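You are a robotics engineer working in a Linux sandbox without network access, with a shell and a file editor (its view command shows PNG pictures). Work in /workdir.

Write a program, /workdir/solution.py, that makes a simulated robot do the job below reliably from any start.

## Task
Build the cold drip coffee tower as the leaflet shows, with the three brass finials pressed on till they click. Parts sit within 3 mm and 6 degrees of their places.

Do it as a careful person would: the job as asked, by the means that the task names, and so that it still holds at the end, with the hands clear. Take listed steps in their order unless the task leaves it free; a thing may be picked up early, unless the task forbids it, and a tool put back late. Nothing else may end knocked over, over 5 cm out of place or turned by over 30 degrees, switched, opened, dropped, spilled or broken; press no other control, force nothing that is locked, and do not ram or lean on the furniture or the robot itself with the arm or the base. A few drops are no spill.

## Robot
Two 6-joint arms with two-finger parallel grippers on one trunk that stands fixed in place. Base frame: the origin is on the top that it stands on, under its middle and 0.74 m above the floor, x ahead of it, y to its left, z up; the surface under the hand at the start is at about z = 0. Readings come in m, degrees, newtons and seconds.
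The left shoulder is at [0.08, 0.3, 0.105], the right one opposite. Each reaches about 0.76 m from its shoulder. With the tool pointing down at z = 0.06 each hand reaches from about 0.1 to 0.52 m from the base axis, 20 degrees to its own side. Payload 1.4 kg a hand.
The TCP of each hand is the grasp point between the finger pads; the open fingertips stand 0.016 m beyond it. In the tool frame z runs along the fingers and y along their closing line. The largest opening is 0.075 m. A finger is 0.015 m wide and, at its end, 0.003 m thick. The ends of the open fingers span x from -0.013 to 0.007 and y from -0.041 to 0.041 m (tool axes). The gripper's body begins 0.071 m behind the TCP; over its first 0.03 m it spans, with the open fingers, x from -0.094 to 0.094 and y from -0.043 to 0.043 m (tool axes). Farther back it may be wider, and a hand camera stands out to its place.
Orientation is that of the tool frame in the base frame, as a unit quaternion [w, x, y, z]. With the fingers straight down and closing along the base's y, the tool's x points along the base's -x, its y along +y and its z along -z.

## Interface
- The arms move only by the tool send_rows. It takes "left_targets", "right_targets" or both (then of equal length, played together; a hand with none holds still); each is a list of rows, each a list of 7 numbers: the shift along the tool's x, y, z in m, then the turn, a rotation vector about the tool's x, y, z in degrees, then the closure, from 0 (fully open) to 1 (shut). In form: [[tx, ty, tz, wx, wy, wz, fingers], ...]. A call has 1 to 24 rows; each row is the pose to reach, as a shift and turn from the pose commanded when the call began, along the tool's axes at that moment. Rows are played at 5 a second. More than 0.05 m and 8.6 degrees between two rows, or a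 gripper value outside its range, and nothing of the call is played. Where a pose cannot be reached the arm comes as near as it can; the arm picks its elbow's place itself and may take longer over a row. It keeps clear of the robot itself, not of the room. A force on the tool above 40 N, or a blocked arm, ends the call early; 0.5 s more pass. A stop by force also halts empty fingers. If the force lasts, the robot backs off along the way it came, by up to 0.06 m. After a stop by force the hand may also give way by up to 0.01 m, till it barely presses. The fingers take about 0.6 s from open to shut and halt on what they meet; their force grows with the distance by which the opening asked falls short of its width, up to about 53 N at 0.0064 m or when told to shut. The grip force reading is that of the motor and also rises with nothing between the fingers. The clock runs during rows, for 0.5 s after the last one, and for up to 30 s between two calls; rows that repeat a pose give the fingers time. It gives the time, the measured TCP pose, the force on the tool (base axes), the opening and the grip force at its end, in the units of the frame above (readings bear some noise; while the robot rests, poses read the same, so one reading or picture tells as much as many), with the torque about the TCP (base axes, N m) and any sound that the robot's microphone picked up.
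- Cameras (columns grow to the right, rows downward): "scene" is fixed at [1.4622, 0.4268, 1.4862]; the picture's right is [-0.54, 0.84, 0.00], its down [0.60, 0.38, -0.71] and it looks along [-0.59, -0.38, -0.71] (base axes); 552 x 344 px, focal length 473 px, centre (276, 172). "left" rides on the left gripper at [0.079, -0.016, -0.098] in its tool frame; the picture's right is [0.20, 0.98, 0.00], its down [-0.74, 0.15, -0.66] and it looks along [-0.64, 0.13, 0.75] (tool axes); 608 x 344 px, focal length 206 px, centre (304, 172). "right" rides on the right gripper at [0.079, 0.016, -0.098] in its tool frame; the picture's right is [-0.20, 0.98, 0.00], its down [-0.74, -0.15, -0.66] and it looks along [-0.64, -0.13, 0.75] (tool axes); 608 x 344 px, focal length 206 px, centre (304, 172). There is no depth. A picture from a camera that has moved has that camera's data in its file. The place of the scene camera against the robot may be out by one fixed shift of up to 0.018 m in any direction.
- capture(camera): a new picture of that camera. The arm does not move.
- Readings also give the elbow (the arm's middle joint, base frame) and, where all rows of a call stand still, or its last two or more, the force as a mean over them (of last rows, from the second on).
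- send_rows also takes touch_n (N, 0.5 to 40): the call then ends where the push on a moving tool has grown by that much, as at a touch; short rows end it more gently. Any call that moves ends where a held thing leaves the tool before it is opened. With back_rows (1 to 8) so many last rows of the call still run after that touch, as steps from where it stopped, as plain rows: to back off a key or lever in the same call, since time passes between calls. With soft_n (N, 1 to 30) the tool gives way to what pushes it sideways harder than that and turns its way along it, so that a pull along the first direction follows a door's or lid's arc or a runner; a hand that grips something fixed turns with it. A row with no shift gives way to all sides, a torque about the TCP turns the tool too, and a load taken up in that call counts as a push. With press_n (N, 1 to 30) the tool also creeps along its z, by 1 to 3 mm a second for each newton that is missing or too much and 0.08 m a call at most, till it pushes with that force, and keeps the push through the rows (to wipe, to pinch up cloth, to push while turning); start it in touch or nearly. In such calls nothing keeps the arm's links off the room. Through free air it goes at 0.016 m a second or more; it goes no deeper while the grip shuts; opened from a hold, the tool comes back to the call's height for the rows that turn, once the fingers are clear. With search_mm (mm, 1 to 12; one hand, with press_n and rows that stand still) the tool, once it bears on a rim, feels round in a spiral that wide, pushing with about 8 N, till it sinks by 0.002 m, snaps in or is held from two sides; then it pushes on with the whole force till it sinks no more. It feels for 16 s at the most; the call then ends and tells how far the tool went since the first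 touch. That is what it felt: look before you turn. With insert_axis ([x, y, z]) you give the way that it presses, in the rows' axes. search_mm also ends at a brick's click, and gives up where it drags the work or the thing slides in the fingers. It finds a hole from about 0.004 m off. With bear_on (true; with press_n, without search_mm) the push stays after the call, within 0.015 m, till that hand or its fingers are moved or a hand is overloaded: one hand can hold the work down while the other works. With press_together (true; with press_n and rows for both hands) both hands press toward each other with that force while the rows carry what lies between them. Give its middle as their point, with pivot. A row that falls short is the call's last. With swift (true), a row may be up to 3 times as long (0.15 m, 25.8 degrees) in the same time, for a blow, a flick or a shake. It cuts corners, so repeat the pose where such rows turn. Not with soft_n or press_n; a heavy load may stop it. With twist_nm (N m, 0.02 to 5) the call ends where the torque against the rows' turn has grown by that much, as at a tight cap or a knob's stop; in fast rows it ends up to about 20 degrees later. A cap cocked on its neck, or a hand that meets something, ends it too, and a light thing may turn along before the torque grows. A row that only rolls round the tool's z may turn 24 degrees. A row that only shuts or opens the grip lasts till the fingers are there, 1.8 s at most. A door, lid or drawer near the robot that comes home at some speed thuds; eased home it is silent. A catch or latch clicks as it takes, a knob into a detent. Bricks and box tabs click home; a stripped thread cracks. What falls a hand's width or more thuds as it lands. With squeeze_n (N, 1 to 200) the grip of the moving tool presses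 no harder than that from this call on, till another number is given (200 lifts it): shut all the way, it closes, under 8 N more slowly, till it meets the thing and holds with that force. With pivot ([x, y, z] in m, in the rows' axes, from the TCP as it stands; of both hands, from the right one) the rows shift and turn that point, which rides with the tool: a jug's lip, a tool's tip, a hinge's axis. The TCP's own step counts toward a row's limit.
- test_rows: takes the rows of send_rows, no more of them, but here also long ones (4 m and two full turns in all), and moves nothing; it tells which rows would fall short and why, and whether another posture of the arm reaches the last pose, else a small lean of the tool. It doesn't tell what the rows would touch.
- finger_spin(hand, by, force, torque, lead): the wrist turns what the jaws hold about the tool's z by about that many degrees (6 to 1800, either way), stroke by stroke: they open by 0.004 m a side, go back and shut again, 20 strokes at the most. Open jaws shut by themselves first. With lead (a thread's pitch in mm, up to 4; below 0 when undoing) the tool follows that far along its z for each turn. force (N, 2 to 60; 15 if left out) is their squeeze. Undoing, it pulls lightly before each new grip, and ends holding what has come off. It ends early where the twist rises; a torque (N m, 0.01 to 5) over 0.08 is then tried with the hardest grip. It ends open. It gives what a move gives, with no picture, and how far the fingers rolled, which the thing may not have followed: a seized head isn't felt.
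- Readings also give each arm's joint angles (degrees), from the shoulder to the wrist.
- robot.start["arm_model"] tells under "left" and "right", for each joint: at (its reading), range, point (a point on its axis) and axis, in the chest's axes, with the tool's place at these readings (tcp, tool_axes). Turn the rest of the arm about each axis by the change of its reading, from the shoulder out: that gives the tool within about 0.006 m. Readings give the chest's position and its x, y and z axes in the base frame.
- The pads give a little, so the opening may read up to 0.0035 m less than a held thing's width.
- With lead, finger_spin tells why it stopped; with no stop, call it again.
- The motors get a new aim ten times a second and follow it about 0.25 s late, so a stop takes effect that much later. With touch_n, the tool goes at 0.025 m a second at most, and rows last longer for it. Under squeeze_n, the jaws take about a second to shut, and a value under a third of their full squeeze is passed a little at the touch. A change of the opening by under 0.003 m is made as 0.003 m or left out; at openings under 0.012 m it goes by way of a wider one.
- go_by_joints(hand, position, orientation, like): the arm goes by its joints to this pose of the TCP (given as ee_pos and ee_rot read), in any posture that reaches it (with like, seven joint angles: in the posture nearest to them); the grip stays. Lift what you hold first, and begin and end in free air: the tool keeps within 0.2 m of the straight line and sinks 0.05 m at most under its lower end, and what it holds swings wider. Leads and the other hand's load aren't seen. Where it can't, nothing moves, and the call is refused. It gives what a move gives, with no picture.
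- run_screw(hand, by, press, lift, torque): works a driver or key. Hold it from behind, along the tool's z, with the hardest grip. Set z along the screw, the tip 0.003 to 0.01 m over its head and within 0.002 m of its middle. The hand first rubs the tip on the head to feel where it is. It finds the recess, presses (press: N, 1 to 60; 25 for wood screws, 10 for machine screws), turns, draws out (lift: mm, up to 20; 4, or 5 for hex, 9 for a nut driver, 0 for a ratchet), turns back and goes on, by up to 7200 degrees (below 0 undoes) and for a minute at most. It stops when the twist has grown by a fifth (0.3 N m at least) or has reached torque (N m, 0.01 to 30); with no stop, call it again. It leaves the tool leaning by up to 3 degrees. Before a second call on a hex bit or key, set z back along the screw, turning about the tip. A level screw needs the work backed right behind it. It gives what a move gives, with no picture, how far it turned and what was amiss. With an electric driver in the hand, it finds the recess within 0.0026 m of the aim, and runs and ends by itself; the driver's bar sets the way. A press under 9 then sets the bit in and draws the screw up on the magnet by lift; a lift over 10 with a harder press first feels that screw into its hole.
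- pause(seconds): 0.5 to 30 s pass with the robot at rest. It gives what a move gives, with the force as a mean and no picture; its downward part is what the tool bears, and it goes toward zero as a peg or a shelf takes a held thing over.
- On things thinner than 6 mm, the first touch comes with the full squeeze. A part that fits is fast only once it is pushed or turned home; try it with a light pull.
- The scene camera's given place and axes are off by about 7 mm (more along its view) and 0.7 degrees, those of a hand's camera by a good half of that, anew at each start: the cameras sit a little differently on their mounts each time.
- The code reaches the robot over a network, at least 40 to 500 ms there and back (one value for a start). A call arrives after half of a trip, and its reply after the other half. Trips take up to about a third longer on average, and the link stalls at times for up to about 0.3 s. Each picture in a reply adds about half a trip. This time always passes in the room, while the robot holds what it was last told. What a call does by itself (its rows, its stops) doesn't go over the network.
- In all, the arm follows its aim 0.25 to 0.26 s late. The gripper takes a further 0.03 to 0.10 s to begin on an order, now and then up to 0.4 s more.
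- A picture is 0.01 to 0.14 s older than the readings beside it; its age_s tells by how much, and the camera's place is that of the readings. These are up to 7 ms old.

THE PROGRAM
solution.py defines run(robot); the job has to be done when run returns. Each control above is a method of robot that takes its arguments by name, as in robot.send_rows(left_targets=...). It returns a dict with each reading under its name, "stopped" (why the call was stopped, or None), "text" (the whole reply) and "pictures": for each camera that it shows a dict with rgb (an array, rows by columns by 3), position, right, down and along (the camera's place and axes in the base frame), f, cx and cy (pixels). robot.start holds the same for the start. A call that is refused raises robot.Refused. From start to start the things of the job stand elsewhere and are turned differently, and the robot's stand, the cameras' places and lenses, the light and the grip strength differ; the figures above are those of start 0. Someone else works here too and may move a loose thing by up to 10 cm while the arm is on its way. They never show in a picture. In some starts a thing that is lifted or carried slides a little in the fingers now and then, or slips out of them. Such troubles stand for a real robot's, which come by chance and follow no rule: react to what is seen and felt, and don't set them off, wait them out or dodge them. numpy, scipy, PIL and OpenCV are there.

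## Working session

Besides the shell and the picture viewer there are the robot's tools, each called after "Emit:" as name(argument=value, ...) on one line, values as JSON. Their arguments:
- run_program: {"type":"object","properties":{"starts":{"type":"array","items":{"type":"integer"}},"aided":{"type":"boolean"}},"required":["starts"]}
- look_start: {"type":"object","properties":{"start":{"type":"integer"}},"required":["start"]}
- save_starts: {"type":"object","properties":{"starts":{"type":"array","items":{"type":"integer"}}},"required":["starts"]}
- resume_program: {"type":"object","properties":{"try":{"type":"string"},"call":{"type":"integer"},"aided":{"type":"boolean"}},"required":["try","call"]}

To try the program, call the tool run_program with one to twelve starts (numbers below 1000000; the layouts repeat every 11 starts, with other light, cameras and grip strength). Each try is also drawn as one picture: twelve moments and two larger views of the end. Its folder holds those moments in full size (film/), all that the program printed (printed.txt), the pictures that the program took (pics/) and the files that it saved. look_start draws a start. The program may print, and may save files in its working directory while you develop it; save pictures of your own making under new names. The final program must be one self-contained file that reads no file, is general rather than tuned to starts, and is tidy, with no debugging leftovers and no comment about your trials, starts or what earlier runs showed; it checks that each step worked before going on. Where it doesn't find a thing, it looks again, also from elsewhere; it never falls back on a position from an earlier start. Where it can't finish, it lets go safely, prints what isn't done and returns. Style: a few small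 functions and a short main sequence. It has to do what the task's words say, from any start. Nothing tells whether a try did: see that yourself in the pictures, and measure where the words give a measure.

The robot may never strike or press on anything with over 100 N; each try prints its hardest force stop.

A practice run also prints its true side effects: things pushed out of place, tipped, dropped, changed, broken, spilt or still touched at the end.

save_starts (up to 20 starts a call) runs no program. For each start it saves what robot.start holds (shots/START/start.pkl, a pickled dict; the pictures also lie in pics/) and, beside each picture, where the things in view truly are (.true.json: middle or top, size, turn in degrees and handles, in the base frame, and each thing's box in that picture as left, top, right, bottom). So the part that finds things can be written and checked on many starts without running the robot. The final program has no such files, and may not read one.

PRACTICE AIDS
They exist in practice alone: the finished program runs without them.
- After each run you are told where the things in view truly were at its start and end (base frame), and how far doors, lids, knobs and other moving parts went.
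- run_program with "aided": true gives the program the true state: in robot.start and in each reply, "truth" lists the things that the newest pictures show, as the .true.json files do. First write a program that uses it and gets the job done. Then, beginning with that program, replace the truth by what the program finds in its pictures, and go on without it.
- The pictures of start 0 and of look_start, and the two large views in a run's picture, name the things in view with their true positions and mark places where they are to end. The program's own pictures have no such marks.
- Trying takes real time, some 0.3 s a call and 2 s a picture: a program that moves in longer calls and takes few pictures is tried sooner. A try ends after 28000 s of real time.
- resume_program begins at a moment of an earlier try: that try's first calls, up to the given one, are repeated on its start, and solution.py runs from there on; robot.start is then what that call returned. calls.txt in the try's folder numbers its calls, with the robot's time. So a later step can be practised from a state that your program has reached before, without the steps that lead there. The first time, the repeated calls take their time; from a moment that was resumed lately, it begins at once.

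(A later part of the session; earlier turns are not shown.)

```bash
cd /workdir; cat src/p1*; cat src/p2*
```

```text
"""Builds the cold drip coffee tower with the right hand while the left hand's camera looks on.

The parts are known by their shapes. Their outlines are fitted to the hand cameras' pictures, and one
Kalman filter keeps the places of all parts together with the errors of the arms and cameras.
Lengths are in metres and angles in degrees unless a name or comment says otherwise.
"""
import collections
import functools
import itertools

import cv2
import numpy as np
from numpy.linalg import inv, norm
from scipy.spatial import ConvexHull
from scipy.spatial.transform import Rotation

MM = 0.001
RANDOM = np.random.default_rng(0)


class Trouble(Exception):
    """A step did not work."""


class Unreachable(Trouble):
    """The arm cannot get there, and has not moved."""


class Missing(Trouble):
    """A thing is not where it was believed to be."""


class Slipped(Trouble):
    """The part has left the fingers."""


# ---------------------------------------------------------------- frames

def shift(x=0.0, y=0.0, z=0.0):
    """Shifted frame, or a stack of them."""
    frame = np.zeros(np.shape(x + y + z) + (4, 4)) + np.eye(4)
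    frame[..., 0, 3], frame[..., 1, 3], frame[..., 2, 3] = x, y, z
    return frame


def turn(axis, angle):
    """Frame, or stack of frames, turned about 'x', 'y' or 'z'."""
    i, j = {'x': (1, 2), 'y': (2, 0), 'z': (0, 1)}[axis]
    frame = np.zeros(np.shape(angle) + (4, 4)) + np.eye(4)
    frame[..., i, i] = frame[..., j, j] = np.cos(np.radians(angle))
    frame[..., j, i] = np.sin(np.radians(angle))
    frame[..., i, j] = -frame[..., j, i]
    return frame


def from_twist(twist):
    """Frame of a shift and a rotation vector in radians."""
    frame = shift(*twist[:3])
    frame[:3, :3] = cv2.Rodrigues(np.array(twist[3:], float))[0]
    return frame


def to_twist(frame):
    return np.r_[frame[:3, 3], Rotation.from_matrix(frame[:3, :3]).as_rotvec()]


def adjoint(frame):
    """Takes a small twist about a frame to the same twist about the origin."""
    matrix = np.kron(np.eye(2), frame[:3, :3])
    matrix[:3, 3:] = np.cross(frame[:3, 3], frame[:3, :3].T).T
    return matrix


def carry(frame, points):
    return points @ np.swapaxes(frame[..., :3, :3], -1, -2) + frame[..., None, :3, 3]


def unit(vectors):
    return vectors / (norm(vectors, axis=-1, keepdims=True) + 1e-12)


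def lean(frame):
    """Angle between a frame's z axis and the vertical."""
    return np.degrees(np.arccos(np.clip(frame[2, 2], -1, 1)))


def spread(across, up, tilt, spin):
    """Standard deviations of a twist, from millimetres and degrees."""
    return np.r_[across * MM, across * MM, up * MM, np.radians([tilt, tilt, spin])]


def pointing(heading, tilt):
    """Tool tilted from straight down toward a heading, jaws level and the camera on the low side."""
    return turn('z', heading) @ turn('y', 180 - tilt)


# ---------------------------------------------------------------- kinematics

JOINTS = [('z', shift(0.06, -0.3, 0.105)), ('y', shift(x=0.02)), ('y', shift(z=0.264)),
          ('y', shift(-0.06, 0, 0.245)), ('x', shift(z=0.074)), ('y', shift())]
SHOULDER = JOINTS[0][1][:2, 3]
FLANGE = turn('x', -90) @ shift(0.044, 0, 0.1664)
LIMITS = np.array([[-148, -88, 2, -88, 12, -118], [173, 118, 175, 88, 168, 118]])
STIFFNESS = np.radians([80, 80, 80, 10, 10, 10])  # N m per degree
MIRROR = {'right': np.eye(4), 'left': np.diag([1.0, -1, 1, 1])}


def forward(hand, joints):
    """Frames of the six links and of the tool, for one posture or a stack of them."""
    frames = [np.eye(4)]
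    for (axis, offset), angle in zip(JOINTS, np.asarray(joints).T):
        frames.append(frames[-1] @ offset @ turn(axis, angle))
    return [MIRROR[hand] @ frame @ MIRROR[hand] for frame in frames[1:] + [frames[-1] @ FLANGE]]


def inverse(hand, tool):
    """Elbow-up joint angles for a tool frame or a stack of them; NaN where there are none."""
    wrist = inv(JOINTS[0][1]) @ MIRROR[hand] @ tool @ MIRROR[hand] @ inv(FLANGE)
    heading = np.degrees(np.arctan2(wrist[..., 1, 3], wrist[..., 0, 3]))
    wrist = turn('z', -heading) @ wrist
    pitch = (np.arctan2(wrist[..., 0, 1], wrist[..., 2, 1]) + np.pi / 2) % (2 * np.pi) - np.pi / 2
    out = wrist[..., 0, 3] - 0.02 - 0.074 * np.sin(pitch)
    up = wrist[..., 2, 3] - 0.074 * np.cos(pitch)
    upper, fore = 0.264, np.hypot(0.06, 0.245)
    cosine = (out ** 2 + up ** 2 - upper ** 2 - fore ** 2) / (2 * upper * fore)
    bend = np.arccos(np.where(abs(cosine) < 0.98, cosine, np.nan))
    shoulder = np.arctan2(out, up) - np.arctan2(fore * np.sin(bend), upper + fore * np.cos(bend))
    elbow = bend + np.arctan2(0.06, 0.245)
    return np.degrees(np.stack([np.radians(heading), shoulder, elbow, pitch - shoulder - elbow,
                                np.arccos(np.clip(wrist[..., 1, 1], -1, 1)),
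                                np.arctan2(wrist[..., 1, 0], -wrist[..., 1, 2])], -1))


def overhang(joints):
    """How far the wrist stands out from the shoulder's axis."""
    upper, fore, wrist = np.radians(np.moveaxis(np.cumsum(joints[..., 1:4], axis=-1), -1, 0))
    return 0.02 + 0.264 * np.sin(upper) + 0.245 * np.sin(fore) - 0.06 * np.cos(fore) + 0.074 * np.sin(wrist)


def joint_twists(hand, frames):
    """The twist about the origin that one radian of each joint gives the tool, as columns."""
    axes = np.array([frame[:3, 'xyz'.index(axis)] * (1 if axis == 'y' else MIRROR[hand][1, 1])
                     for (axis, _), frame in zip(JOINTS, frames)])
    return np.c_[np.cross([frame[:3, 3] for frame in frames[:6]], axes), axes].T


def gravity_torques(hand, joints):
    frames = forward(hand, joints)
    twists, at = joint_twists(hand, frames), [frame[:3, 3] for frame in frames]
    masses = [(2, 1.4, (at[1] + at[2]) / 2), (3, 1.0, (at[2] + at[3]) / 2), (4, 0.85, at[4]),
              (6, 0.8, (frames[6] @ [-0.04, 0, -0.1, 1])[:3])]
    return sum((np.arange(6) < moved_by) * (np.array([0, 0, -1, -y, x, 0]) @ twists) * 9.81 * mass
               for moved_by, mass, (x, y, _) in masses)


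# ---------------------------------------------------------------- shapes

class Piece:
    """A convex solid of one material."""

    def __init__(self, material, points):
        hull = ConvexHull(points)
        self.material, self.facets, self.corners = material, hull.equations, points[hull.vertices]
        self.planes = self.facets[np.unique(self.facets.round(6), axis=0, return_index=True)[1]]
        self.triangles = points[hull.simplices]
        self.middle = (points.min(0) + points.max(0)) / 2
        self.radius = norm(points - self.middle, axis=1).max()
        self.thickness = max((-(self.corners @ self.planes[:, :3].T + self.planes[:, 3]).min(0)).min(), 0.002)
        facet, corner = np.nonzero(hull.neighbors > np.arange(len(self.facets))[:, None])
        self.sides = np.stack([facet, hull.neighbors[facet, corner]])
        self.ends = np.stack([points[hull.simplices[facet, (corner + k) % 3]] for k in (1, 2)])

    def outline(self, eye):
        """Ends of the edges that bound the piece as seen from the eye, and a point inside each."""
        facing = self.facets @ np.r_[eye, 1] > 0
        start, end = self.ends[:, facing[self.sides[0]] != facing[self.sides[1]]]
        return start, end, self.corners.mean(0) + 0 * start

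    def entry(self, eye, rays):
        """How far along each unit ray the piece is met; infinity where it is missed."""
        depth = np.full(len(rays), np.inf)
        along = rays @ (self.middle - eye)
        near = (along > -self.radius) & (norm(self.middle - eye) ** 2 - along ** 2 < self.radius ** 2)
        if near.any():
            rate = rays[near] @ self.planes[:, :3].T + 1e-12
            cut = -(self.planes @ np.r_[eye, 1]) / rate
            enter, leave = np.where(rate < 0, cut, 0).max(1), np.where(rate > 0, cut, np.inf).min(1)
            depth[near] = np.where((0 < enter) & (enter < leave), enter, np.inf)
        return depth

    def scatter(self, count):
        return (RANDOM.dirichlet(np.ones(3), (len(self.triangles), count // len(self.triangles) + 1))
                @ self.triangles).reshape(-1, 3)

    def distance(self, points):
        """Never more than the distance of each point from the piece; below zero inside."""
        return (points @ self.planes[:, :3].T + self.planes[:, 3]).max(-1)


class Rim:
    """The edge of a round hole in a top face, with the material outside it."""

    def __init__(self, material, radius, z, x=0.0, y=0.0, thickness=0.006):
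        self.material, self.thickness, self.middle = material, thickness, np.array([x, y, z])
        self.corners = ring(radius, z) + [x, y, 0]

    def outline(self, eye):
        start = self.corners if unit(eye - self.middle)[2] > 0.25 else self.corners[:0]
        return start, np.roll(start, 1, 0), 2 * start - self.middle


class Shape:
    """Convex pieces, the rims of their holes, and dots all over their surface."""

    def __init__(self, pieces, rims=(), spacing=0.008):
        self.pieces, self.rims = pieces, list(rims)
        self.corners = np.concatenate([piece.corners for piece in pieces])
        self.low, self.high = self.corners.min(0), self.corners.max(0)
        self.middle = (self.low + self.high) / 2
        self.radius = norm(self.corners - self.middle, axis=1).max()
        shares = np.linspace(0, 1, 30)[:, None, None]
        dots = [self.corners] + [(piece.ends[0] + shares * (piece.ends[1] - piece.ends[0])).reshape(-1, 3)
                                 for piece in pieces]
        dots = np.concatenate(dots + [piece.scatter(3000) for piece in pieces])
        self.dots = dots[np.unique((dots - self.low) // spacing, axis=0, return_index=True)[1]]

    def box_distance(self, points):
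        return norm(np.maximum(abs(points - self.middle) - (self.high - self.low) / 2, 0), axis=-1)

    def distance(self, points):
        """Never more than the distance of each point from the shape; rough beyond 0.03, below zero inside."""
        distance = self.box_distance(points)
        near = distance < 0.03
        if near.any():
            exact = np.min([piece.distance(points[near]) for piece in self.pieces], axis=0)
            distance[near] = np.where(distance[near] > 0, np.maximum(exact, distance[near]), exact)
        return distance


def ring(radius, z, sides=32):
    angles = np.arange(sides) * 2 * np.pi / sides
    return np.c_[radius * np.cos(angles), radius * np.sin(angles), np.full(sides, z)]


def lathe(material, *profile):
    """A turned piece from (radius, height) pairs in millimetres."""
    sides = 32 if max(radius for radius, _ in profile) > 12 else 20
    return Piece(material, np.concatenate([ring(radius, z, sides) for radius, z in profile]) * MM)


def block(material, *boxes):
    """The hull of boxes, each given as ranges of x, y and z in millimetres."""
    return Piece(material, np.array([c for box in boxes for c in itertools.product(*box)], float) * MM)


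def plate(corner, middle, *layers):
    """A rounded triangle with a hole in each corner and a wide one in the middle, in layers of material and heights."""
    arcs = [hole @ turn('z', angle) @ shift(x=corner) for hole in HOLES for angle in range(-60, 61, 24)]
    pieces = [Piece(material, np.array([[*arc[:2, 3], z] for arc in arcs for z in heights])) for material, *heights in layers]
    top = layers[-1][-1]
    return Shape(pieces, [Rim('walnut', 0.0058, top, *hole[:2, 3]) for hole in HOLES] + [Rim('walnut', middle, top)])


@functools.lru_cache(maxsize=None)
def jaws(opening):
    """Both fingers in the tool's frame."""
    pieces = []
    for side in (-1, 1):
        tip, neck, shoulder, root = [(x, side * (opening / 2 / MM + np.array(y)), (z,)) for x, y, z in FINGER]
        pieces += [block('hand', tip, neck), block('hand', neck, shoulder, root)]
    return Shape(pieces, spacing=0.007)


def limb(*balls):
    """The hull of balls, each given as x, y, z and radius in millimetres."""
    sphere = unit(np.array([c for c in itertools.product((-1, 0, 1), repeat=3) if any(c)], float))
    return Piece('hand', np.concatenate([np.array(ball[:3]) + ball[3] * sphere for ball in balls]) * MM)


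def hinge(half_width, *discs):
    """The hull of level cylinders, each given as x, z and radius in millimetres."""
    return Piece('hand', np.concatenate([ring(radius, y, 12)[:, [0, 2, 1]] + [x, 0, z]
                                         for x, z, radius in discs for y in (-half_width, half_width)]) * MM)


FINGER = [((-4.3, 6.3), (0, 3), 16), ((-22.7, 6.1), (0, 6.3), -6.5), ((-53, 6.3), (4.3, 22.9), -47.5),
          ((-72.2, 5), (4.5, 24.5), -54.4)]
HOLES = [turn('z', angle) @ shift(x=0.067) for angle in (0, 120, 240)]
SHAPES = {
    'base': plate(0.0277, 0.042, ('rubber', 0, 0.006), ('walnut', 0.006, 0.024)),
    'shelf': plate(0.0215, 0.0205, ('walnut', 0, 0.012)),
    'rack': Shape([block('oak', ((-99, 99), (-73, 73), (0, 22)))]),
    'leaflet': Shape([block('paper', ((-1, 0), (-208, 208), (0,)), ((-145, -144), (-208, 208), (269,))),
                      block('faint', ((-195, -5), (-204, 204), (0,)), ((-148,), (-204, 204), (262,)))], spacing=0.03),
    'drip dish': Shape([lathe('faint', (40.5, 0), (40.5, 15.5)), lathe('steel', (40.5, 15.5), (40.5, 16))]),
    'carafe': Shape([lathe('glass', (31, 0), (35, 4.5), (35, 54.7), (22.7, 77.6)),
                     lathe('glass', (22.7, 77.6), (22.9, 88))]),
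    'funnel': Shape([lathe('faint', (15.5, 0), (19, 8.2)), lathe('white', (26, 8.2), (26, 24))]),
    'pale post': Shape([lathe('brass', (5, 0), (5, 14)), lathe('oak', (9, 14), (9, 139)),
                        lathe('brass', (5, 139), (5, 162), (3, 165))]),
    'coffee cylinder': Shape([lathe('glass', (19.5, 0), (19.5, 20)), lathe('glass', (28, 20), (28, 95))]),
    'filter': Shape([lathe('faint', (24.5, 0), (24.5, 4)), lathe('steel', (24.5, 4), (24.5, 4.5)),
                     lathe('faint', (2, 4.5), (2, 48.5)), lathe('black', (6, 48.5), (6, 62))]),
    'spreader': Shape([lathe('faint', (23, 0), (24.3, 5.6)), lathe('red', (28, 5.6), (28, 19))]),
    'dark post': Shape([lathe('ebony', (9, 0), (9, 115)), lathe('brass', (5, 115), (5, 134), (3, 137))]),
    'finial': Shape([lathe('brass', (9.7, 0), (10.5, 18), (9.4, 22), (5.5, 26), (2, 27.2))]),
    'globe': Shape([lathe('glass', (19.6, 0), (19.6, 16)),
                    lathe('glass', (22, 16), (32.5, 24), (38.9, 34), (41.5, 47.7), (40, 58), (36.1, 70), (24.2, 84.7)),
                    lathe('glass', (24.2, 84.7), (24.3, 98))]),
    'lid': Shape([lathe('black', (20, 0), (21.8, 2), (21.8, 6)), lathe('black', (27, 6), (27, 17))],
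                 [Rim('black', 0.004, 0.017)]),
    'needle': Shape([lathe('steel', (0.5, 0), (2.9, 7), (2.9, 104)), lathe('brass', (9.6, 104), (9.6, 119), (5, 122))]),
}
# The right arm's links, each with the number of the frame that it rides on.
LINKS = [
    (1, Shape([hinge(46, (0, 0, 36), (0, 264, 36))], spacing=0.02)),
    (2, Shape([hinge(50, (0, 0, 38), (-72, 0, 22), (-60, 20, 30)), hinge(40, (-60, 20, 32), (-60, 245, 35))], spacing=0.015)),
    (3, Shape([limb((0, 0, 0, 44), (-60, 0, 74, 44)), limb((-60, 0, 74, 40), (0, 0, 74, 40))], spacing=0.02)),
    (6, Shape([block('hand', ((-92, 4), (-62, 62), (-88, -56))), limb((-44, 0, -100, 34), (-44, 0, -170, 34))],
              spacing=0.012)),
    (6, Shape([limb((87, 18, -107, 21)), limb((87, 18, -112, 9), (-15, 0, -125, 12))], spacing=0.01)),
]
POLE = Shape([lathe('hand', (52, 0), (52, 65)), lathe('hand', (24, 65), (24, 900))], spacing=0.1)
STAND = Shape([block('hand', ((22, 102), (-402, -198), (0, 8))), limb((60, -300, 0, 52), (60, -300, 100, 56))],
              spacing=0.1)
```

```bash
cd /workdir; cat src/p3*; cat src/p4*
```

```text
# ---------------------------------------------------------------- what is believed

class Belief:
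    """Mean and covariance of everything that is estimated. As a parent of things it stands for the room."""

    def __init__(self, size=250):
        self.mean, self.cov, self.used = np.zeros(size), np.zeros((size, size)), 0
        self.pose, self.jacobian = np.eye(4), np.zeros((6, size))

    def claim(self, sigma):
        slot = slice(self.used, self.used + len(sigma))
        self.used = slot.stop
        self.forget(slot, sigma)
        return slot

    def forget(self, slot, sigma, keep=0.0):
        """Keeps a share of the entries' values and lets them relax toward the given spread."""
        keep = keep + np.zeros(len(sigma))
        self.mean[slot] *= keep
        self.cov[slot] *= keep[:, None]
        self.cov[:, slot] *= keep
        self.loosen(slot, sigma * np.sqrt(1 - keep ** 2))

    def loosen(self, slot, sigma):
        self.cov[slot, slot] += np.diag(np.square(sigma))

    def measure(self, effect, miss, sigma):
        gain = self.cov @ effect.T @ inv(effect @ self.cov @ effect.T + np.eye(len(miss)) * sigma ** 2)
        self.mean, self.cov = self.mean + gain @ miss, self.cov - gain @ effect @ self.cov


class Thing:
    """A rigid thing that rides on its parent, off by an estimated twist. It has no parent until it is found."""

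    def __init__(self, belief, kind):
        self.belief, self.kind, self.shape = belief, kind, SHAPES.get(kind)
        self.slot, self.parent, self.built = belief.claim(np.zeros(6)), None, None

    def put(self, parent, pose, sigma, pivot=None):
        """Starts the estimate afresh. The spread is taken about the pivot, an upright frame by default."""
        pivot = shift(*pose[:3, 3]) if pivot is None else pivot
        self.parent, self.pivot, self.rest = parent, inv(parent.pose) @ pivot, inv(pivot) @ pose
        self.belief.forget(self.slot, sigma)

    def loosen(self, sigma):
        self.belief.loosen(self.slot, sigma)

    @property
    def known(self):
        return self.parent.known if isinstance(self.parent, Thing) else self.parent is not None

    @property
    def anchor(self):
        return self.parent.pose @ self.pivot @ from_twist(self.belief.mean[self.slot])

    @property
    def pose(self):
        return self.anchor @ self.rest

    @property
    def jacobian(self):
        """The thing's twist about the origin for a change in each entry of the belief."""
        jacobian, axes = self.parent.jacobian.copy(), self.parent.pose @ self.pivot
        axes[:3, 3] = self.anchor[:3, 3]
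        jacobian[:, self.slot] = adjoint(axes)
        return jacobian


class Mast:
    """The bearer of the fixed camera."""
    RANGE = 3.0

    def __init__(self, belief, picture):
        self.camera, self.lens, self.table_colour = Thing(belief, 'camera'), belief.claim([0.009, 1.0, 1.0]), None
        pose = np.r_[np.transpose([picture[key] for key in ('right', 'down', 'along', 'position')]), [[0, 0, 0, 1]]]
        self.camera.put(belief, pose, spread(11, 11, 0.5, 0.5))


class Arm:
    """An arm whose tool is truly off its readings: as if each joint had a fixed error, a sag and some play,
    and the stand were shifted so as to make up for these in the starting posture."""
    RANGE = 0.45  # up to here its camera is trusted in a search
    OFFSET = np.array([0, 0, 0.5, 2.5, 0, 0])
    FIXED = np.r_[0.5, 0.8, 1.0, 2.8, 0.8, 1.6,  0, 0.1, 0.2, 0.5, 1.0, 0.1,  0, 0.3, 0, 0.1, 0.5, 0.3]
    PLAY = np.array([0.35, 0.3, 0.25, 0.3, 0.45, 0.45])
    MOUNT = shift(0.079, 0.016, -0.098) @ turn('z', 101.54) @ turn('x', -41.03)

    def __init__(self, belief, hand, reply):
        self.belief, self.hand, self.joints, self.cached = belief, hand, None, (None, None)
        self.errors = belief.claim(np.r_[self.FIXED, self.PLAY])
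        self.stand = belief.claim(spread(20, 12, 0.6, 0))
        self.lens = belief.claim([0.009, 1.0, 1.0])
        self.camera, self.fingers = Thing(belief, 'camera'), Thing(belief, 'fingers')
        self.read(reply)
        belief.measure((adjoint(shift(*-self.pose[:3, 3])) @ self.jacobian)[:3],
                       (forward(hand, self.joints)[6] - self.pose)[:3, 3], 0.002)
        self.camera.put(self, self.pose @ MIRROR[hand] @ self.MOUNT @ np.diag([MIRROR[hand][1, 1], 1, 1, 1]),
                        spread(3.5, 3.5, 0.4, 0.4))
        self.fingers.put(self, self.pose, np.zeros(6))
        self.command, self.closure, self.way = self.joints, 0.0, np.zeros(6)
        self.table_colour, self.load = None, None

    def read(self, reply):
        joints = np.array(reply[self.hand + '_joint angles'])[[0, 1, 3, 4, 5, 6]]
        if self.joints is not None:
            travel = abs(joints - self.joints)
            self.belief.forget(slice(self.errors.stop - 6, self.errors.stop), self.PLAY,
                               np.exp(-travel / 8 - 0.06 * (travel.max() > 0.15)))
        self.reply, self.joints, self.opening = reply, joints, reply[self.hand + '_opening']
        self.terms, self.fingers.shape = self.error_terms(joints), jaws(round(self.opening, 4))

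    def error_terms(self, joints):
        load = gravity_torques(self.hand, joints)
        return np.hstack([np.diag(term) for term in (np.ones(6), load, np.tanh(load / 0.1), np.ones(6))])

    def reading_for(self, joints):
        """What the joints will read when they truly stand at these angles."""
        terms = self.error_terms(joints - self.true_joints + self.joints)
        terms[:, -6:] *= np.exp(-abs(joints - self.true_joints) / 8)
        return joints - self.OFFSET - terms @ self.belief.mean[self.errors]

    @property
    def true_joints(self):
        return self.joints + self.OFFSET + self.terms @ self.belief.mean[self.errors]

    @property
    def base(self):
        return shift(0.005, 0, -0.002) @ turn('y', -0.6) @ from_twist(self.belief.mean[self.stand])

    def frames(self, joints):
        base = self.base
        return [base @ frame for frame in forward(self.hand, joints)]

    def reach(self, tool):
        """True joint angles for a tool frame or a stack of them; NaN where there are none."""
        return inverse(self.hand, inv(self.base) @ tool)

    def headroom(self, joints):
        """How many degrees true postures keep from the joints' limits, and from the wrist's lock."""
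        readings = joints - self.true_joints + self.joints
        return np.nan_to_num(np.minimum(readings - LIMITS[0], LIMITS[1] - readings).min(-1), nan=-90)

    def relieved(self, tools, pivots):
        """Tool frames, tipped up about pivot frames as far as the limit of the wrist's pitch demands."""
        for _ in range(5):
            joints = np.nan_to_num(self.reach(tools))
            excess = np.maximum((joints - self.true_joints + self.joints)[..., 3] + 2.5 - LIMITS[1, 3], 0)
            about = shift(*np.moveaxis(pivots[..., :3, 3], -1, 0)) @ turn('z', joints[..., 0] * MIRROR[self.hand][1, 1])
            tools = about @ turn('y', -0.55 * excess) @ inv(about) @ tools
        return tools

    @property
    def links(self):
        key = np.r_[self.true_joints, self.belief.mean[self.stand]].tobytes()
        if key != self.cached[0]:
            self.cached = key, self.frames(self.true_joints)
        return self.cached[1]

    @property
    def pose(self):
        return self.links[-1]

    @property
    def jacobian(self):
        jacobian = self.belief.jacobian.copy()
        jacobian[:, self.errors] = np.radians(joint_twists(self.hand, self.links)) @ self.terms
        jacobian[:, self.stand] = np.eye(6)
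        return jacobian

    def physical(self, joints):
        """The angles that the links really take, on the unshifted stand, to bring the tool where it is believed."""
        real = inverse(self.hand, self.frames(joints)[6])
        return np.where((abs(real - joints) < 45).all(-1, keepdims=True), real, joints)

    def bodies(self, real, carried=()):
        """Shapes and frames of the links at their real angles, and of things that ride on the tool."""
        frames = forward(self.hand, real)
        return ([(shape, frames[number] @ MIRROR[self.hand]) for number, shape in LINKS]
                + [(shape, frames[6] @ grip) for shape, grip in carried])

    def camera_at(self, tools):
        return tools @ inv(self.pose) @ self.camera.pose


# ---------------------------------------------------------------- seeing

# Mean and spread of log(red / green), log(blue / green) and log(brightness), each against the table's.
COLOURS = {
    'faint': ((0, 0, 0), (0.04, 0.04, 0.35)),
    'walnut': ((0.38, -0.32, -0.3), (0.07, 0.09, 0.45)),
    'oak': ((0.33, -0.47, -0.25), (0.06, 0.09, 0.45)),
    'ebony': ((0.32, -0.32, -1.35), (0.09, 0.13, 0.35)),
    'brass': ((0.38, -1.05, -0.6), (0.13, 0.33, 0.65)),
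    'red': ((0.9, -0.15, -0.5), (0.25, 0.15, 0.5)),
    'white': ((0.12, -0.15, 0.25), (0.05, 0.06, 0.3)),
    'paper': ((0.135, -0.155, 0.45), (0.025, 0.025, 0.13)),
    'steel': ((0.10, -0.08, 0.0), (0.05, 0.06, 0.6)),
    'black': ((0.09, -0.06, -1.0), (0.07, 0.07, 0.55)),
    'rubber': ((0.04, 0.02, -1.4), (0.08, 0.08, 0.45)),
    'hand': ((0.11, -0.09, -1.1), (0.08, 0.08, 0.5)),
    'glass': ((-0.05, -0.07, -0.1), (0.06, 0.07, 0.35)),
}
MATERIALS = list(COLOURS)
SHADES, SHADE_SPREADS = np.array(list(COLOURS.values())).transpose(1, 0, 2)
GLASS, FAINT = MATERIALS.index('glass'), MATERIALS.index('faint')


def sample(image, pixels):
    """Interpolated values of an image at any array of (column, row) places."""
    flat = pixels.reshape(-1, 2).astype(np.float32)
    grid = np.pad(flat, ((0, -len(flat) % 512 + 512), (0, 0))).reshape(-1, 512, 2)
    values = cv2.remap(image, grid, None, cv2.INTER_LINEAR, borderMode=cv2.BORDER_REPLICATE)
    return values.reshape(-1, 3)[:len(flat)].reshape(pixels.shape[:-1] + (3,))


def likeness(colour, material):
    return 1 / (1 + (np.square((colour - SHADES[material]) / SHADE_SPREADS[material]) @ np.full(3, 1 / 6)) ** 2)


def tint(colour):
    """Grows with each layer of glass in front of a colour; about 0 for the bare table."""
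    return 0.21 - np.hypot(colour[..., 0] + 0.12, colour[..., 1] + 0.17)


def support(inner, outer, material):
    """From 0 to 1, how well two colours pass for a material's edge and whatever lies beyond it."""
    step = np.square(inner - outer) @ np.array([0.06, 0.06, 0.15]) ** -2
    step = np.where(material == GLASS, np.square(np.maximum(tint(inner) - tint(outer), 0) / 0.02), step)
    return step / (1 + step) * np.where(material == GLASS, 1, likeness(inner, material))


class View:
    """A picture from a hand's camera. It holds while the arms stand, or are recalled, as they were then."""

    def __init__(self, scene, arm, picture):
        self.scene, self.arm, self.belief, self.picture = scene, arm, scene.belief, picture
        self.rgb = cv2.GaussianBlur(picture['rgb'].astype(np.float32), (0, 0), 0.7)
        self.readings = {each: each.reply for each in scene.arms.values()}
        self.size = np.array(self.rgb.shape[1::-1])
        if arm.table_colour is None:
            arm.table_colour = self.table_colour()
        logs = np.log((self.rgb + 8) / (arm.table_colour + 8)).astype(np.float32)
        self.colour = np.dstack([logs[..., 0] - logs[..., 1], logs[..., 2] - logs[..., 1], logs.mean(-1)])

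    def recall(self):
        for arm, reply in self.readings.items():
            arm.read(reply)
        return self

    def table_colour(self):
        pixels, depth = self.project(np.mgrid[0.1:0.5:0.01, -0.6:0.4:0.01, 0:1].reshape(3, -1).T)
        rgb = sample(self.rgb, pixels[self.within(pixels, depth)])
        return np.median(rgb[(rgb[:, 2] > 1.08 * rgb[:, 0]) & (rgb[:, 2] > 70)], axis=0)

    @property
    def lens(self):
        zoom, *off = self.belief.mean[self.arm.lens]
        return self.picture['f'] * (1 + zoom), np.array([self.picture['cx'], self.picture['cy']]) - 0.5 + off

    def project(self, points):
        focal, centre = self.lens
        local = carry(inv(self.arm.camera.pose), points)
        return centre + focal * local[..., :2] / np.maximum(local[..., 2:], 1e-3), local[..., 2]

    def within(self, pixels, depth, border=4):
        inside = abs(pixels - (self.size - 1) / 2) < (self.size - 1) / 2 - border
        return (depth > 0.02) & inside[..., 0] & inside[..., 1]

    def hits(self, pixels, solids):
        """For each piece that some pixel's ray meets: its owner, the piece and the distances."""
        (focal, centre), camera = self.lens, self.arm.camera.pose
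        rays = unit(np.c_[(pixels - centre) / focal, np.ones(len(pixels))])
        for owner, shape, pose in solids:
            seen_from = inv(pose) @ camera
            eye, local = seen_from[:3, 3], rays @ seen_from[:3, :3].T
            if (local @ (shape.middle - eye)).max() ** 2 > norm(shape.middle - eye) ** 2 - shape.radius ** 2:
                for piece in shape.pieces:
                    yield owner, piece, piece.entry(eye, local)

    def contour(self, thing, spacing=3.5):
        """Points on the thing's visible outline: place, pixel, outward normal, material, room inside."""
        pose, camera, focal = thing.pose, self.arm.camera.pose, self.lens[0]
        eye, found = (inv(pose) @ camera)[:3, 3], []
        for number, part in enumerate(thing.shape.pieces + thing.shape.rims):
            start, end, inside = part.outline(eye)
            lengths = focal * norm(unit(start - eye) - unit(end - eye), axis=1)
            places = np.arange(spacing / 2, lengths.sum(), spacing)
            edge = np.searchsorted(lengths.cumsum(), places)
            points = end[edge] + (start - end)[edge] * ((lengths.cumsum()[edge] - places) / lengths[edge])[:, None]
            normals = np.cross(start - eye, end - eye)[edge]
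            normals *= np.sign((normals * (eye - inside[edge])).sum(1, keepdims=True))
            found.append(np.c_[points, normals, np.tile([MATERIALS.index(part.material), part.thickness, number],
                                                        (len(edge), 1))])
        found = np.concatenate(found)
        points = carry(pose, found[:, :3])
        pixels, depth = self.project(points)
        normals = unit((found[:, 3:6] @ pose[:3, :3].T @ camera[:3, :3])[:, :2])
        material, room = found[:, 6].astype(int), found[:, 7] * focal / np.maximum(depth, 0.02) / 2
        keep = self.within(pixels, depth) & (material != FAINT)
        if keep.any():
            keep[keep] = self.unhidden(thing, found[keep, 8], material[keep], pixels[keep], normals[keep],
                                       norm(points[keep] - camera[:3, 3], axis=1))
        return points[keep], pixels[keep], normals[keep], material[keep], room[keep]

    def unhidden(self, thing, number, material, pixels, normals, distance):
        """Leaves out what is covered, and edges that have their own material beyond them."""
        probes = np.concatenate([pixels + step * normals for step in (0, -3, 3)])
        keep, on_rim = np.ones(len(pixels), bool), number >= len(thing.shape.pieces)
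        for owner, piece, depth in self.hits(probes, self.scene.solids()):
            at, inside, beyond = depth.reshape(3, -1)
            own = owner is thing and number == thing.shape.pieces.index(piece)
            blends = (material == MATERIALS.index(piece.material)) & ~on_rim & np.isfinite(beyond)
            covers = (at < distance - 0.0007) | (np.minimum(inside, beyond) < distance - 0.012)
            keep &= own | ~(blends | covers & (piece.material != 'glass' or (material == GLASS) & (owner is not thing)))
        return keep

    def unknowns(self, thing):
        """Independent ways, one standard deviation each, in which the belief may be wrong about this sight."""
        apart = adjoint(inv(thing.anchor)) @ (thing.jacobian - self.arm.camera.jacobian)
        effect = np.r_[apart * np.r_[1, 1, 1, 0.1, 0.1, 0.1][:, None], np.eye(len(self.belief.mean))[self.arm.lens] * MM]
        variance, axes = np.linalg.eigh(effect @ self.belief.cov @ effect.T)
        keep = variance > 1e-13
        return self.belief.cov @ effect.T @ axes[:, keep] / np.sqrt(variance[keep])

    def motion(self, thing, points, ways):
        """How far each point's pixel moves for each of the ways."""
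        camera, focal = self.arm.camera.pose, self.lens[0]
        twists = adjoint(inv(camera)) @ (thing.jacobian - self.arm.camera.jacobian) @ ways
        local = carry(inv(camera), points)
        speed = twists[:3] + np.cross(twists[3:].T, local[:, None]).transpose(0, 2, 1)
        slope, lens = (local[:, :2] / local[:, 2:])[..., None], ways[self.arm.lens]
        return focal * ((speed[:, :2] - slope * speed[:, 2:]) / local[:, 2:, None] + slope * lens[0]) + lens[1:]

    def backing(self, pixels, normals, material, room, reach):
        inner = sample(self.colour, pixels - np.clip(room, 0.5, reach)[:, None] * normals)
        return support(inner, sample(self.colour, pixels + reach * normals), material)

    def rough_fit(self, thing, ways):
        """Searches the ways by random trials of shrinking spread for the best backed outline."""
        points, pixels, normals, material, room = self.contour(thing)
        pick = RANDOM.permutation(len(points))[:110]
        motion = self.motion(thing, points[pick], ways)
        variance, axes = np.linalg.eigh(np.einsum('nik,nil->kl', motion, motion) / len(pick))
        scale, axes = np.sqrt(variance[variance > 0.4]), axes[:, variance > 0.4]
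        if not len(scale):
            return np.zeros(ways.shape[1])
        count = int(np.clip(60 * np.prod(1 + scale / 2), 150, 5000))
        trials = RANDOM.normal(size=(count, len(scale))) * RANDOM.uniform(0.5, 1.7, (count, 1))
        for reach in [np.clip(scale.max() * share, 2, 6) for share in (0.5, 0.35, 0.2)] + [2, 1.5]:
            moved = pixels[pick] + (motion @ axes @ trials.T).transpose(2, 0, 1)
            backing = self.backing(moved, normals[pick], material[pick], room[pick], reach).mean(1)
            best = trials[np.argsort(np.square(trials).sum(1) / 2 - backing * min(len(points), 150) * 0.7)[:25]]
            jitter = RANDOM.normal(size=(300, len(scale))) * np.minimum(reach * 0.35 / scale, 0.5)
            trials = np.r_[best, np.tile(best, (12, 1)) + jitter]
        return axes @ best[0]

    def edges(self, pixels, normals, material, room, reach):
        """Offset of the likeliest edge along each normal, to a fraction of a pixel, and its backing."""
        steps = np.arange(-reach, reach + 0.01, 0.5)
        line = pixels + steps[:, None, None] * normals
        backing = self.backing(line, normals, material, room, 2)
        contrast = sample(self.rgb, line - np.clip(room, 0.5, 2)[:, None] * normals) - sample(self.rgb, line + 2 * normals)
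        slope = ((sample(self.rgb, line - normals / 2) - sample(self.rgb, line + normals / 2)) * unit(contrast)).sum(-1)
        best = (backing * np.sqrt(np.maximum(slope, 0)) * np.exp(-0.3 * (steps[:, None] / reach) ** 2)).argmax(0)
        each, near = np.arange(len(best)), np.arange(-1.5, 1.51, 0.25)
        line = pixels + (steps[best] + near[:, None])[..., None] * normals
        slope = ((sample(self.rgb, line - normals / 2) - sample(self.rgb, line + normals / 2))
                 * contrast[best, each]).sum(-1)
        slope = np.maximum(slope - 0.5 * slope.max(0), 0) + 1e-9
        return steps[best] + near @ slope / slope.sum(0), backing[best, each]

    def fit(self, thing, need=0.45, learn=True):
        """Fits the thing's outline and returns the share of it that was found, or None if it is out of sight.

        The belief takes the result only if that share is as high as needed.
        """
        if len(self.contour(thing)[0]) < 10:
            return None
        belief, prior, ways = self.belief, self.belief.mean.copy(), self.unknowns(thing)
        state, share = np.r_[self.rough_fit(thing, ways), 0], 0.0
        for reach, width in ((3, 1.2), (2, 0.7), (1.5, 0.5)):
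            belief.mean = prior + ways @ state[:-1]
            points, pixels, normals, material, room = self.contour(thing)
            if len(points) < 10:
                belief.mean = prior
                return 0.0
            offset, backing = self.edges(pixels, normals, material, room, reach)
            rows = np.c_[np.einsum('ni,nik->nk', normals, self.motion(thing, points, ways)), np.full(len(points), 0.25)]
            wanted = offset + rows[:, :-1] @ state[:-1]
            for _ in range(4):
                miss = wanted - rows @ state
                weight = backing ** 2 / (1 + (miss / width) ** 2) / (0.35 ** 2 * (1 + len(points) / 30))
                certainty = np.eye(len(state)) + rows.T @ (rows * weight[:, None])
                state = np.linalg.solve(certainty, rows.T @ (weight * wanted))
            share = np.mean((abs(wanted - rows @ state) < 0.8) & (backing > 0.35))
        belief.mean = prior
        if share >= need and learn:
            belief.mean = prior + ways @ state[:-1]
            belief.cov -= ways @ (np.eye(len(state)) - inv(certainty))[:-1, :-1] @ ways.T
        return share
```

```bash
cd /workdir; cat src/p5*; cat src/p6*
```

```text
# ---------------------------------------------------------------- planning

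KEEP_OUT = 0.032  # the arms refuse to come closer than this to the robot's other parts
LEVER = np.array([7, 7, 6, 4, 3, 2]) * MM  # about how far a degree of each joint moves the hand


class Scene:
    def __init__(self, robot):
        self.robot, self.belief, self.things = robot, Belief(), []
        self.arms = {hand: Arm(self.belief, hand, robot.start) for hand in MIRROR}
        self.mast, self.clicks = Mast(self.belief, robot.start['pictures']['scene']), 0
        self.safe_height = 0.27  # above all that may stand where it is not believed to

    def add(self, kind):
        self.things.append(Thing(self.belief, kind))
        return self.things[-1]

    def solids(self):
        """Owner, shape and pose of all that is known to stand in the room."""
        solids = [(thing, thing.shape, thing.pose) for thing in self.things if thing.known]
        for arm in self.arms.values():
            solids += [(arm, shape, pose) for shape, pose in arm.bodies(arm.physical(arm.true_joints)) + [(STAND, MIRROR[arm.hand])]]
            solids.append((arm.fingers, arm.fingers.shape, arm.pose))
        return solids + [(None, POLE, np.eye(4))]


class Space:
    """The room as one arm meets it. What its tool carries may come as close as it likes to the things touched."""

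    def __init__(self, scene, arm, touched=(), carried=None, expected=()):
        held = [(thing.shape, inv(arm.pose) @ thing.pose) for thing in (arm.fingers, arm.load) if thing]
        self.arm, self.carried, self.safe_height = arm, carried or held, scene.safe_height
        solids = [solid for solid in scene.solids() if solid[0] not in (arm, arm.fingers, arm.load or arm)]
        solids += [(None, shape, pose) for shape, pose in expected]
        self.owners, self.touched = [owner for owner, _, _ in solids], touched
        self.obstacles = [(shape, inv(pose)) for _, shape, pose in solids]
        self.balls = np.array([[*carry(pose, shape.middle[None])[0], shape.radius] for _, shape, pose in solids])
        self.robot = np.array([owner not in scene.things for owner in self.owners])
        self.untouched = np.array([owner not in touched for owner in self.owners])

    def nearest(self, shape, pose, gap, which, more=()):
        """Lowers the gap, for a stack of poses of a shape, to its distance from some of the obstacles."""
        middle = carry(pose, shape.middle[None])
        near = (norm(middle - self.balls[:, :3], axis=2) < self.balls[:, 3] + shape.radius + gap[:, None]).any(0)
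        for solid, into in [*itertools.compress(self.obstacles, near & which), *more]:
            close = solid.box_distance(carry(into, middle)[:, 0]) < shape.radius + np.maximum(gap, 0)
            if close.any():
                gap[close] = np.minimum(gap[close], solid.distance(carry((into @ pose)[close], shape.dots)).min(1))
        return gap

    def gaps(self, joints):
        """For a stack of postures: the gap to the nearest thing (0.03 at most), and that to the table.

        The wrist also keeps away from the shoulder's axis, where the arm would swing round.
        """
        arm, real = self.arm, self.arm.physical(joints)
        bodies = arm.bodies(real, self.carried)
        gap = np.minimum(np.minimum(overhang(real), overhang(joints)) - 0.025, 0.03)
        for shape, pose in arm.bodies(real - arm.true_joints + arm.joints, self.carried):
            gap = self.nearest(shape, pose, gap + KEEP_OUT, self.robot) - KEEP_OUT
        own = [(STAND, MIRROR[arm.hand]), (bodies[0][0], inv(bodies[0][1]))]
        for number, (shape, pose) in enumerate(bodies):
            gap = self.nearest(shape, pose, gap, ~self.robot & (self.untouched | (number < len(LINKS))), own * (number > 1))
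        return gap, np.min([carry(pose, shape.corners)[..., 2].min(1) for shape, pose in bodies[1:]], axis=0)

    def ease(self, tools):
        """How easily rows of tool frames are reached: 1 or more is ample, below 0 is impossible."""
        joints = self.arm.reach(tools)
        ease = np.fmin(self.arm.headroom(joints) / 3, (overhang(joints) - 0.02) / 0.06).min(1)
        if (ease > 0).any():
            gap, height = self.gaps(joints[ease > 0].reshape(-1, 6))
            least = np.minimum(gap, np.where(height > 0.001, np.inf, height - 0.001)).reshape(-1, tools.shape[1]).min(1)
            ease[ease > 0] = np.minimum(ease[ease > 0], least / 0.015)
        return np.minimum(ease, 1) + 0.1 * np.minimum(ease, 2)

    def open_view(self, eye, target, spare, unless=()):
        """Whether nothing but the things named stands between the eye and what lies within spare of the target."""
        line = np.linspace(eye, target + unit(eye - target) * spare, 40)
        near = (norm(line[:, None] - self.balls[:, :3], axis=2) < self.balls[:, 3]).any(0)
        near &= [owner not in unless for owner in self.owners]
        return all(solid.distance(carry(into, line)).min() > 0.004
                   for solid, into in itertools.compress(self.obstacles, near))


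def off_centre(cameras, target):
    """How far a point lies from the part of the picture that the fingers leave free; 1 is that part's border."""
    right, down, ahead = np.einsum('ni,nij->jn', unit(target - cameras[:, :3, 3]), cameras[:, :3, :3])
    return np.hypot(right / 0.75, (down + 0.33) / 0.28) + 9 * (ahead < 0)


def between(start, end, step):
    return np.linspace(start, end, 2 + int(norm((end - start) * LEVER) / step))


def route(space, start, goal):
    """Postures to pass through, well clear of things and, away from the ends, above all loose parts."""
    ends = np.array([start, goal])
    (end_gaps, end_heights), end_places = space.gaps(ends), space.arm.frames(ends)[6][:, :2, 3]

    def free_part(line):
        gap, height = space.gaps(line)
        away = norm((line[:, None] - ends) * LEVER, axis=2)
        aside = norm(space.arm.frames(line)[6][:, None, :2, 3] - end_places, axis=2)
        free = ((gap > np.minimum(0.027 * care, (end_gaps + 0.2 * care * away).min(1) - 0.001))
                & (height > np.minimum(space.safe_height, (end_heights + 0.7 * care * aside).min(1) - 0.003)))
        return line[:len(line) if free.all() else free.argmin()]

    def passable(first, last):
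        line = between(first, last, 0.015)
        return len(free_part(line[1::4])) == len(line[1::4]) and len(free_part(line)) == len(line)

    for care in (1, 0.6, 0.3):
        path = [start, goal] if passable(start, goal) else grow_trees(free_part, ends)
        if path:
            break
    else:
        raise Unreachable('no free way for the arm')
    for _ in range(40 * (len(path) > 2)):
        first, last = np.sort(RANDOM.choice(len(path) - 1, 2, replace=len(path) < 3))
        cut = [path[i] + (path[i + 1] - path[i]) * np.clip(RANDOM.uniform(-0.4, 1.4), 0, 1) for i in (first, last)]
        if first < last and passable(*cut):
            path = path[:first + 1] + cut + path[last + 1:]
            path = path[:1] + [joints for before, joints in zip(path, path[1:]) if norm(joints - before) > 1e-6]
    return path


def grow_trees(free_part, ends):
    """Grows a random tree from each end until the two meet; each node is the path that leads to it."""
    low = np.maximum(ends.min(0) - [35, 50, 60, 40, 25, 25], LIMITS[0] + 8)
    high = np.minimum(ends.max(0) + [35, 15, 25, 30, 25, 25], LIMITS[1] - 5)
    trees = [[[ends[0]]], [[ends[1]]]]
    for attempt in range(250):
        aim = RANDOM.uniform(low, high)
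        for side, length in ((attempt % 2, 12), (1 - attempt % 2, None)):
            nearest = min(trees[side], key=lambda path: norm((path[-1] - aim) * LEVER))
            line = between(nearest[-1], aim, 0.015)[1:]
            reached = free_part(line[:length])
            if not len(reached):
                break
            trees[side].append(nearest + [reached[-1]])
            if length is None and len(reached) == len(line):
                return trees[0][-1] + trees[1][-1][-2::-1]
            aim = reached[-1]
    return None


def viewpoint(space, target, distance, slope, across=None, spare=0.05, unless=()):
    """A posture from which the camera sees the target from about that far and at about that slope.

    The line of sight is square to the direction across, if one is given.
    """
    arm, found = space.arm, []
    low, high = np.array([[-120, -70, 25, -70, 28, -105], [150 if arm.hand == 'right' else 105, 70, 155, 84, 152, 105]])

    def seeing(joints):
        tools = arm.frames(joints)[6]
        cameras = arm.camera_at(tools)
        sight, astray = target - cameras[:, :3, 3], off_centre(cameras, target)
        cost = (2 * abs(np.log(norm(sight, axis=1) / distance)) + astray ** 2
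                + abs(np.degrees(np.arcsin(-unit(sight)[:, 2])) - slope) / 25
                + 0.6 * norm((joints - arm.true_joints) * LEVER, axis=1))
        if across is not None:
            cost += 1.5 * (unit(sight[:, :2]) @ unit(across[:2])) ** 2
        order = np.argsort(cost)
        order = order[((astray < 0.9) & (np.minimum(tools[:, 2, 3], cameras[:, 2, 3] - 0.02) > space.safe_height))[order]]
        for first in range(0, min(len(order), 900), 60):
            gap, height = space.gaps(joints[order[first:first + 60]])
            for index in order[first:first + 60][(gap >= 0.025) & (height > space.safe_height)]:
                if space.open_view(cameras[index, :3, 3], target, spare, unless):
                    yield joints[index]

    for scatter in (None, 14, 9, 5):
        trials = RANDOM.choice(found, 4000) + RANDOM.normal(0, scatter, (4000, 6)) if found else RANDOM.uniform(low, high, (30000, 6))
        found = list(itertools.islice(seeing(np.clip([*found, *trials], low, high)), 12))
    if not found:
        raise Unreachable('no place to look from')
    return found[0]


# ---------------------------------------------------------------- moving

BACKLASH = np.array([0.17, 0.32, 0.36, 0.28, 0.2, 0.18])  # command that friction swallows when a joint reverses
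FULL_OPENING = 0.075


def send(scene, arm, commands, **options):
    """Plays a list of joint commands as rows."""
    for first in range(0, len(commands), 24):
        batch, origin = np.array(commands[first:first + 24]), inv(forward(arm.hand, arm.command)[6])
        twists = [to_twist(origin @ tool) for tool in forward(arm.hand, batch)[6]]
        rows = [[*twist[:3].tolist(), *np.degrees(twist[3:]).tolist(), arm.closure] for twist in twists]
        reply = scene.robot.send_rows(**{arm.hand + '_targets': rows}, **options)
        for step in np.diff([arm.command, *batch], axis=0):
            arm.way = np.where(abs(step) > 0.02, np.sign(step), arm.way)
        for each in scene.arms.values():
            each.read(reply)
        arm.command = arm.joints if reply['stopped'] else batch[-1]
        scene.clicks += any(sound in str(reply.get('heard')) for sound in ('snap', 'click'))
        if reply['stopped']:
            raise (Slipped if arm.load and arm.opening < 0.5 * arm.width else Trouble)(reply['stopped'])
    return reply


def travel(scene, arm, goal):
    """Takes the arm to a posture by a free way, slowly near both ends."""
    path = route(Space(scene, arm), arm.true_joints, goal)
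    fine = np.concatenate([between(start, end, 0.002)[1:] for start, end in zip(path, path[1:])])
    tools = forward(arm.hand, fine)[6]
    spin = np.degrees(Rotation.from_matrix((inv(tools[:-1]) @ tools[1:])[:, :3, :3]).magnitude())
    step = np.r_[0, np.maximum.reduce([norm(np.diff(tools[:, :3, 3], axis=0), axis=1), spin * 0.006,
                                       abs(np.diff(fine, axis=0)).max(1) * 0.004])]
    pace = np.minimum(0.01 + 0.3 * np.minimum(step.cumsum(), step.sum() - step.cumsum()), 0.036)
    rows = np.flatnonzero(np.diff(np.floor((step / pace).cumsum())))
    lag = arm.command - arm.joints - arm.way * BACKLASH / 2
    send(scene, arm, [arm.reading_for(fine[row]) + lag * (1 - row / len(fine)) for row in [*rows, len(fine) - 1]])


def glide(scene, arm, tool, pace=0.008):
    """Moves the tool straight to a frame near by, allowing for the joints' friction."""
    twist = to_twist(inv(arm.pose) @ tool)
    count = 1 + int(max(norm(twist[:3]), 0.15 * norm(twist[3:])) / pace)
    line = arm.reach(np.array([arm.pose @ from_twist(twist * (row + 1) / count) for row in range(count)]))
    if np.isnan(line).any() or abs(np.diff([arm.true_joints, *line], axis=0)).max() > 25:
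        raise Unreachable('out of reach')
    change = line - arm.true_joints
    reverses = (abs(change[-1]) > 0.12) & (np.sign(change[-1]) != arm.way)
    commands = arm.command + change + reverses * np.sign(change[-1]) * BACKLASH
    return send(scene, arm, np.clip(commands, LIMITS[0] + 0.1, LIMITS[1] - 0.1))


def settle(scene, arm, thing, goal, within, pace=0.008):
    """Glides until the fingers, or the thing that they hold, are believed to stand in the goal frame."""
    for _ in range(3):
        hold = inv(thing.pose) @ arm.pose
        tool = arm.relieved(goal @ hold, goal)
        if apart(thing.pose, tool @ inv(hold)) < within:
            break
        glide(scene, arm, tool, pace)


def yielding(arm, joints, point, force):
    """How many degrees each soft joint gives as the tool presses on a point with this force."""
    return np.r_[force, np.cross(point, force)] @ joint_twists(arm.hand, arm.frames(joints)) / STIFFNESS


def push(scene, arm, point, force):
    """Sets the command so far beyond the readings that the tool presses on a point with this force."""
    command = np.clip(arm.joints + yielding(arm, arm.true_joints, point, force), LIMITS[0] + 0.1, LIMITS[1] - 0.1)
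    return send(scene, arm, np.linspace(arm.command, command, 3 + int(abs(command - arm.command).max() / 2))[1:])


def apart(frame, goal):
    off = inv(goal) @ frame
    return max(norm(off[:3, 3] * [1, 1, 0.7]), 0.04 * norm(to_twist(off)[3:]))


def set_jaws(scene, arm, opening, **options):
    arm.closure = float(np.clip(1 - opening / FULL_OPENING, 0, 1))
    send(scene, arm, [arm.command] * 2, **options)


def look(scene, arm):
    return View(scene, arm, scene.robot.capture(camera=arm.hand)['pictures'][arm.hand])
```

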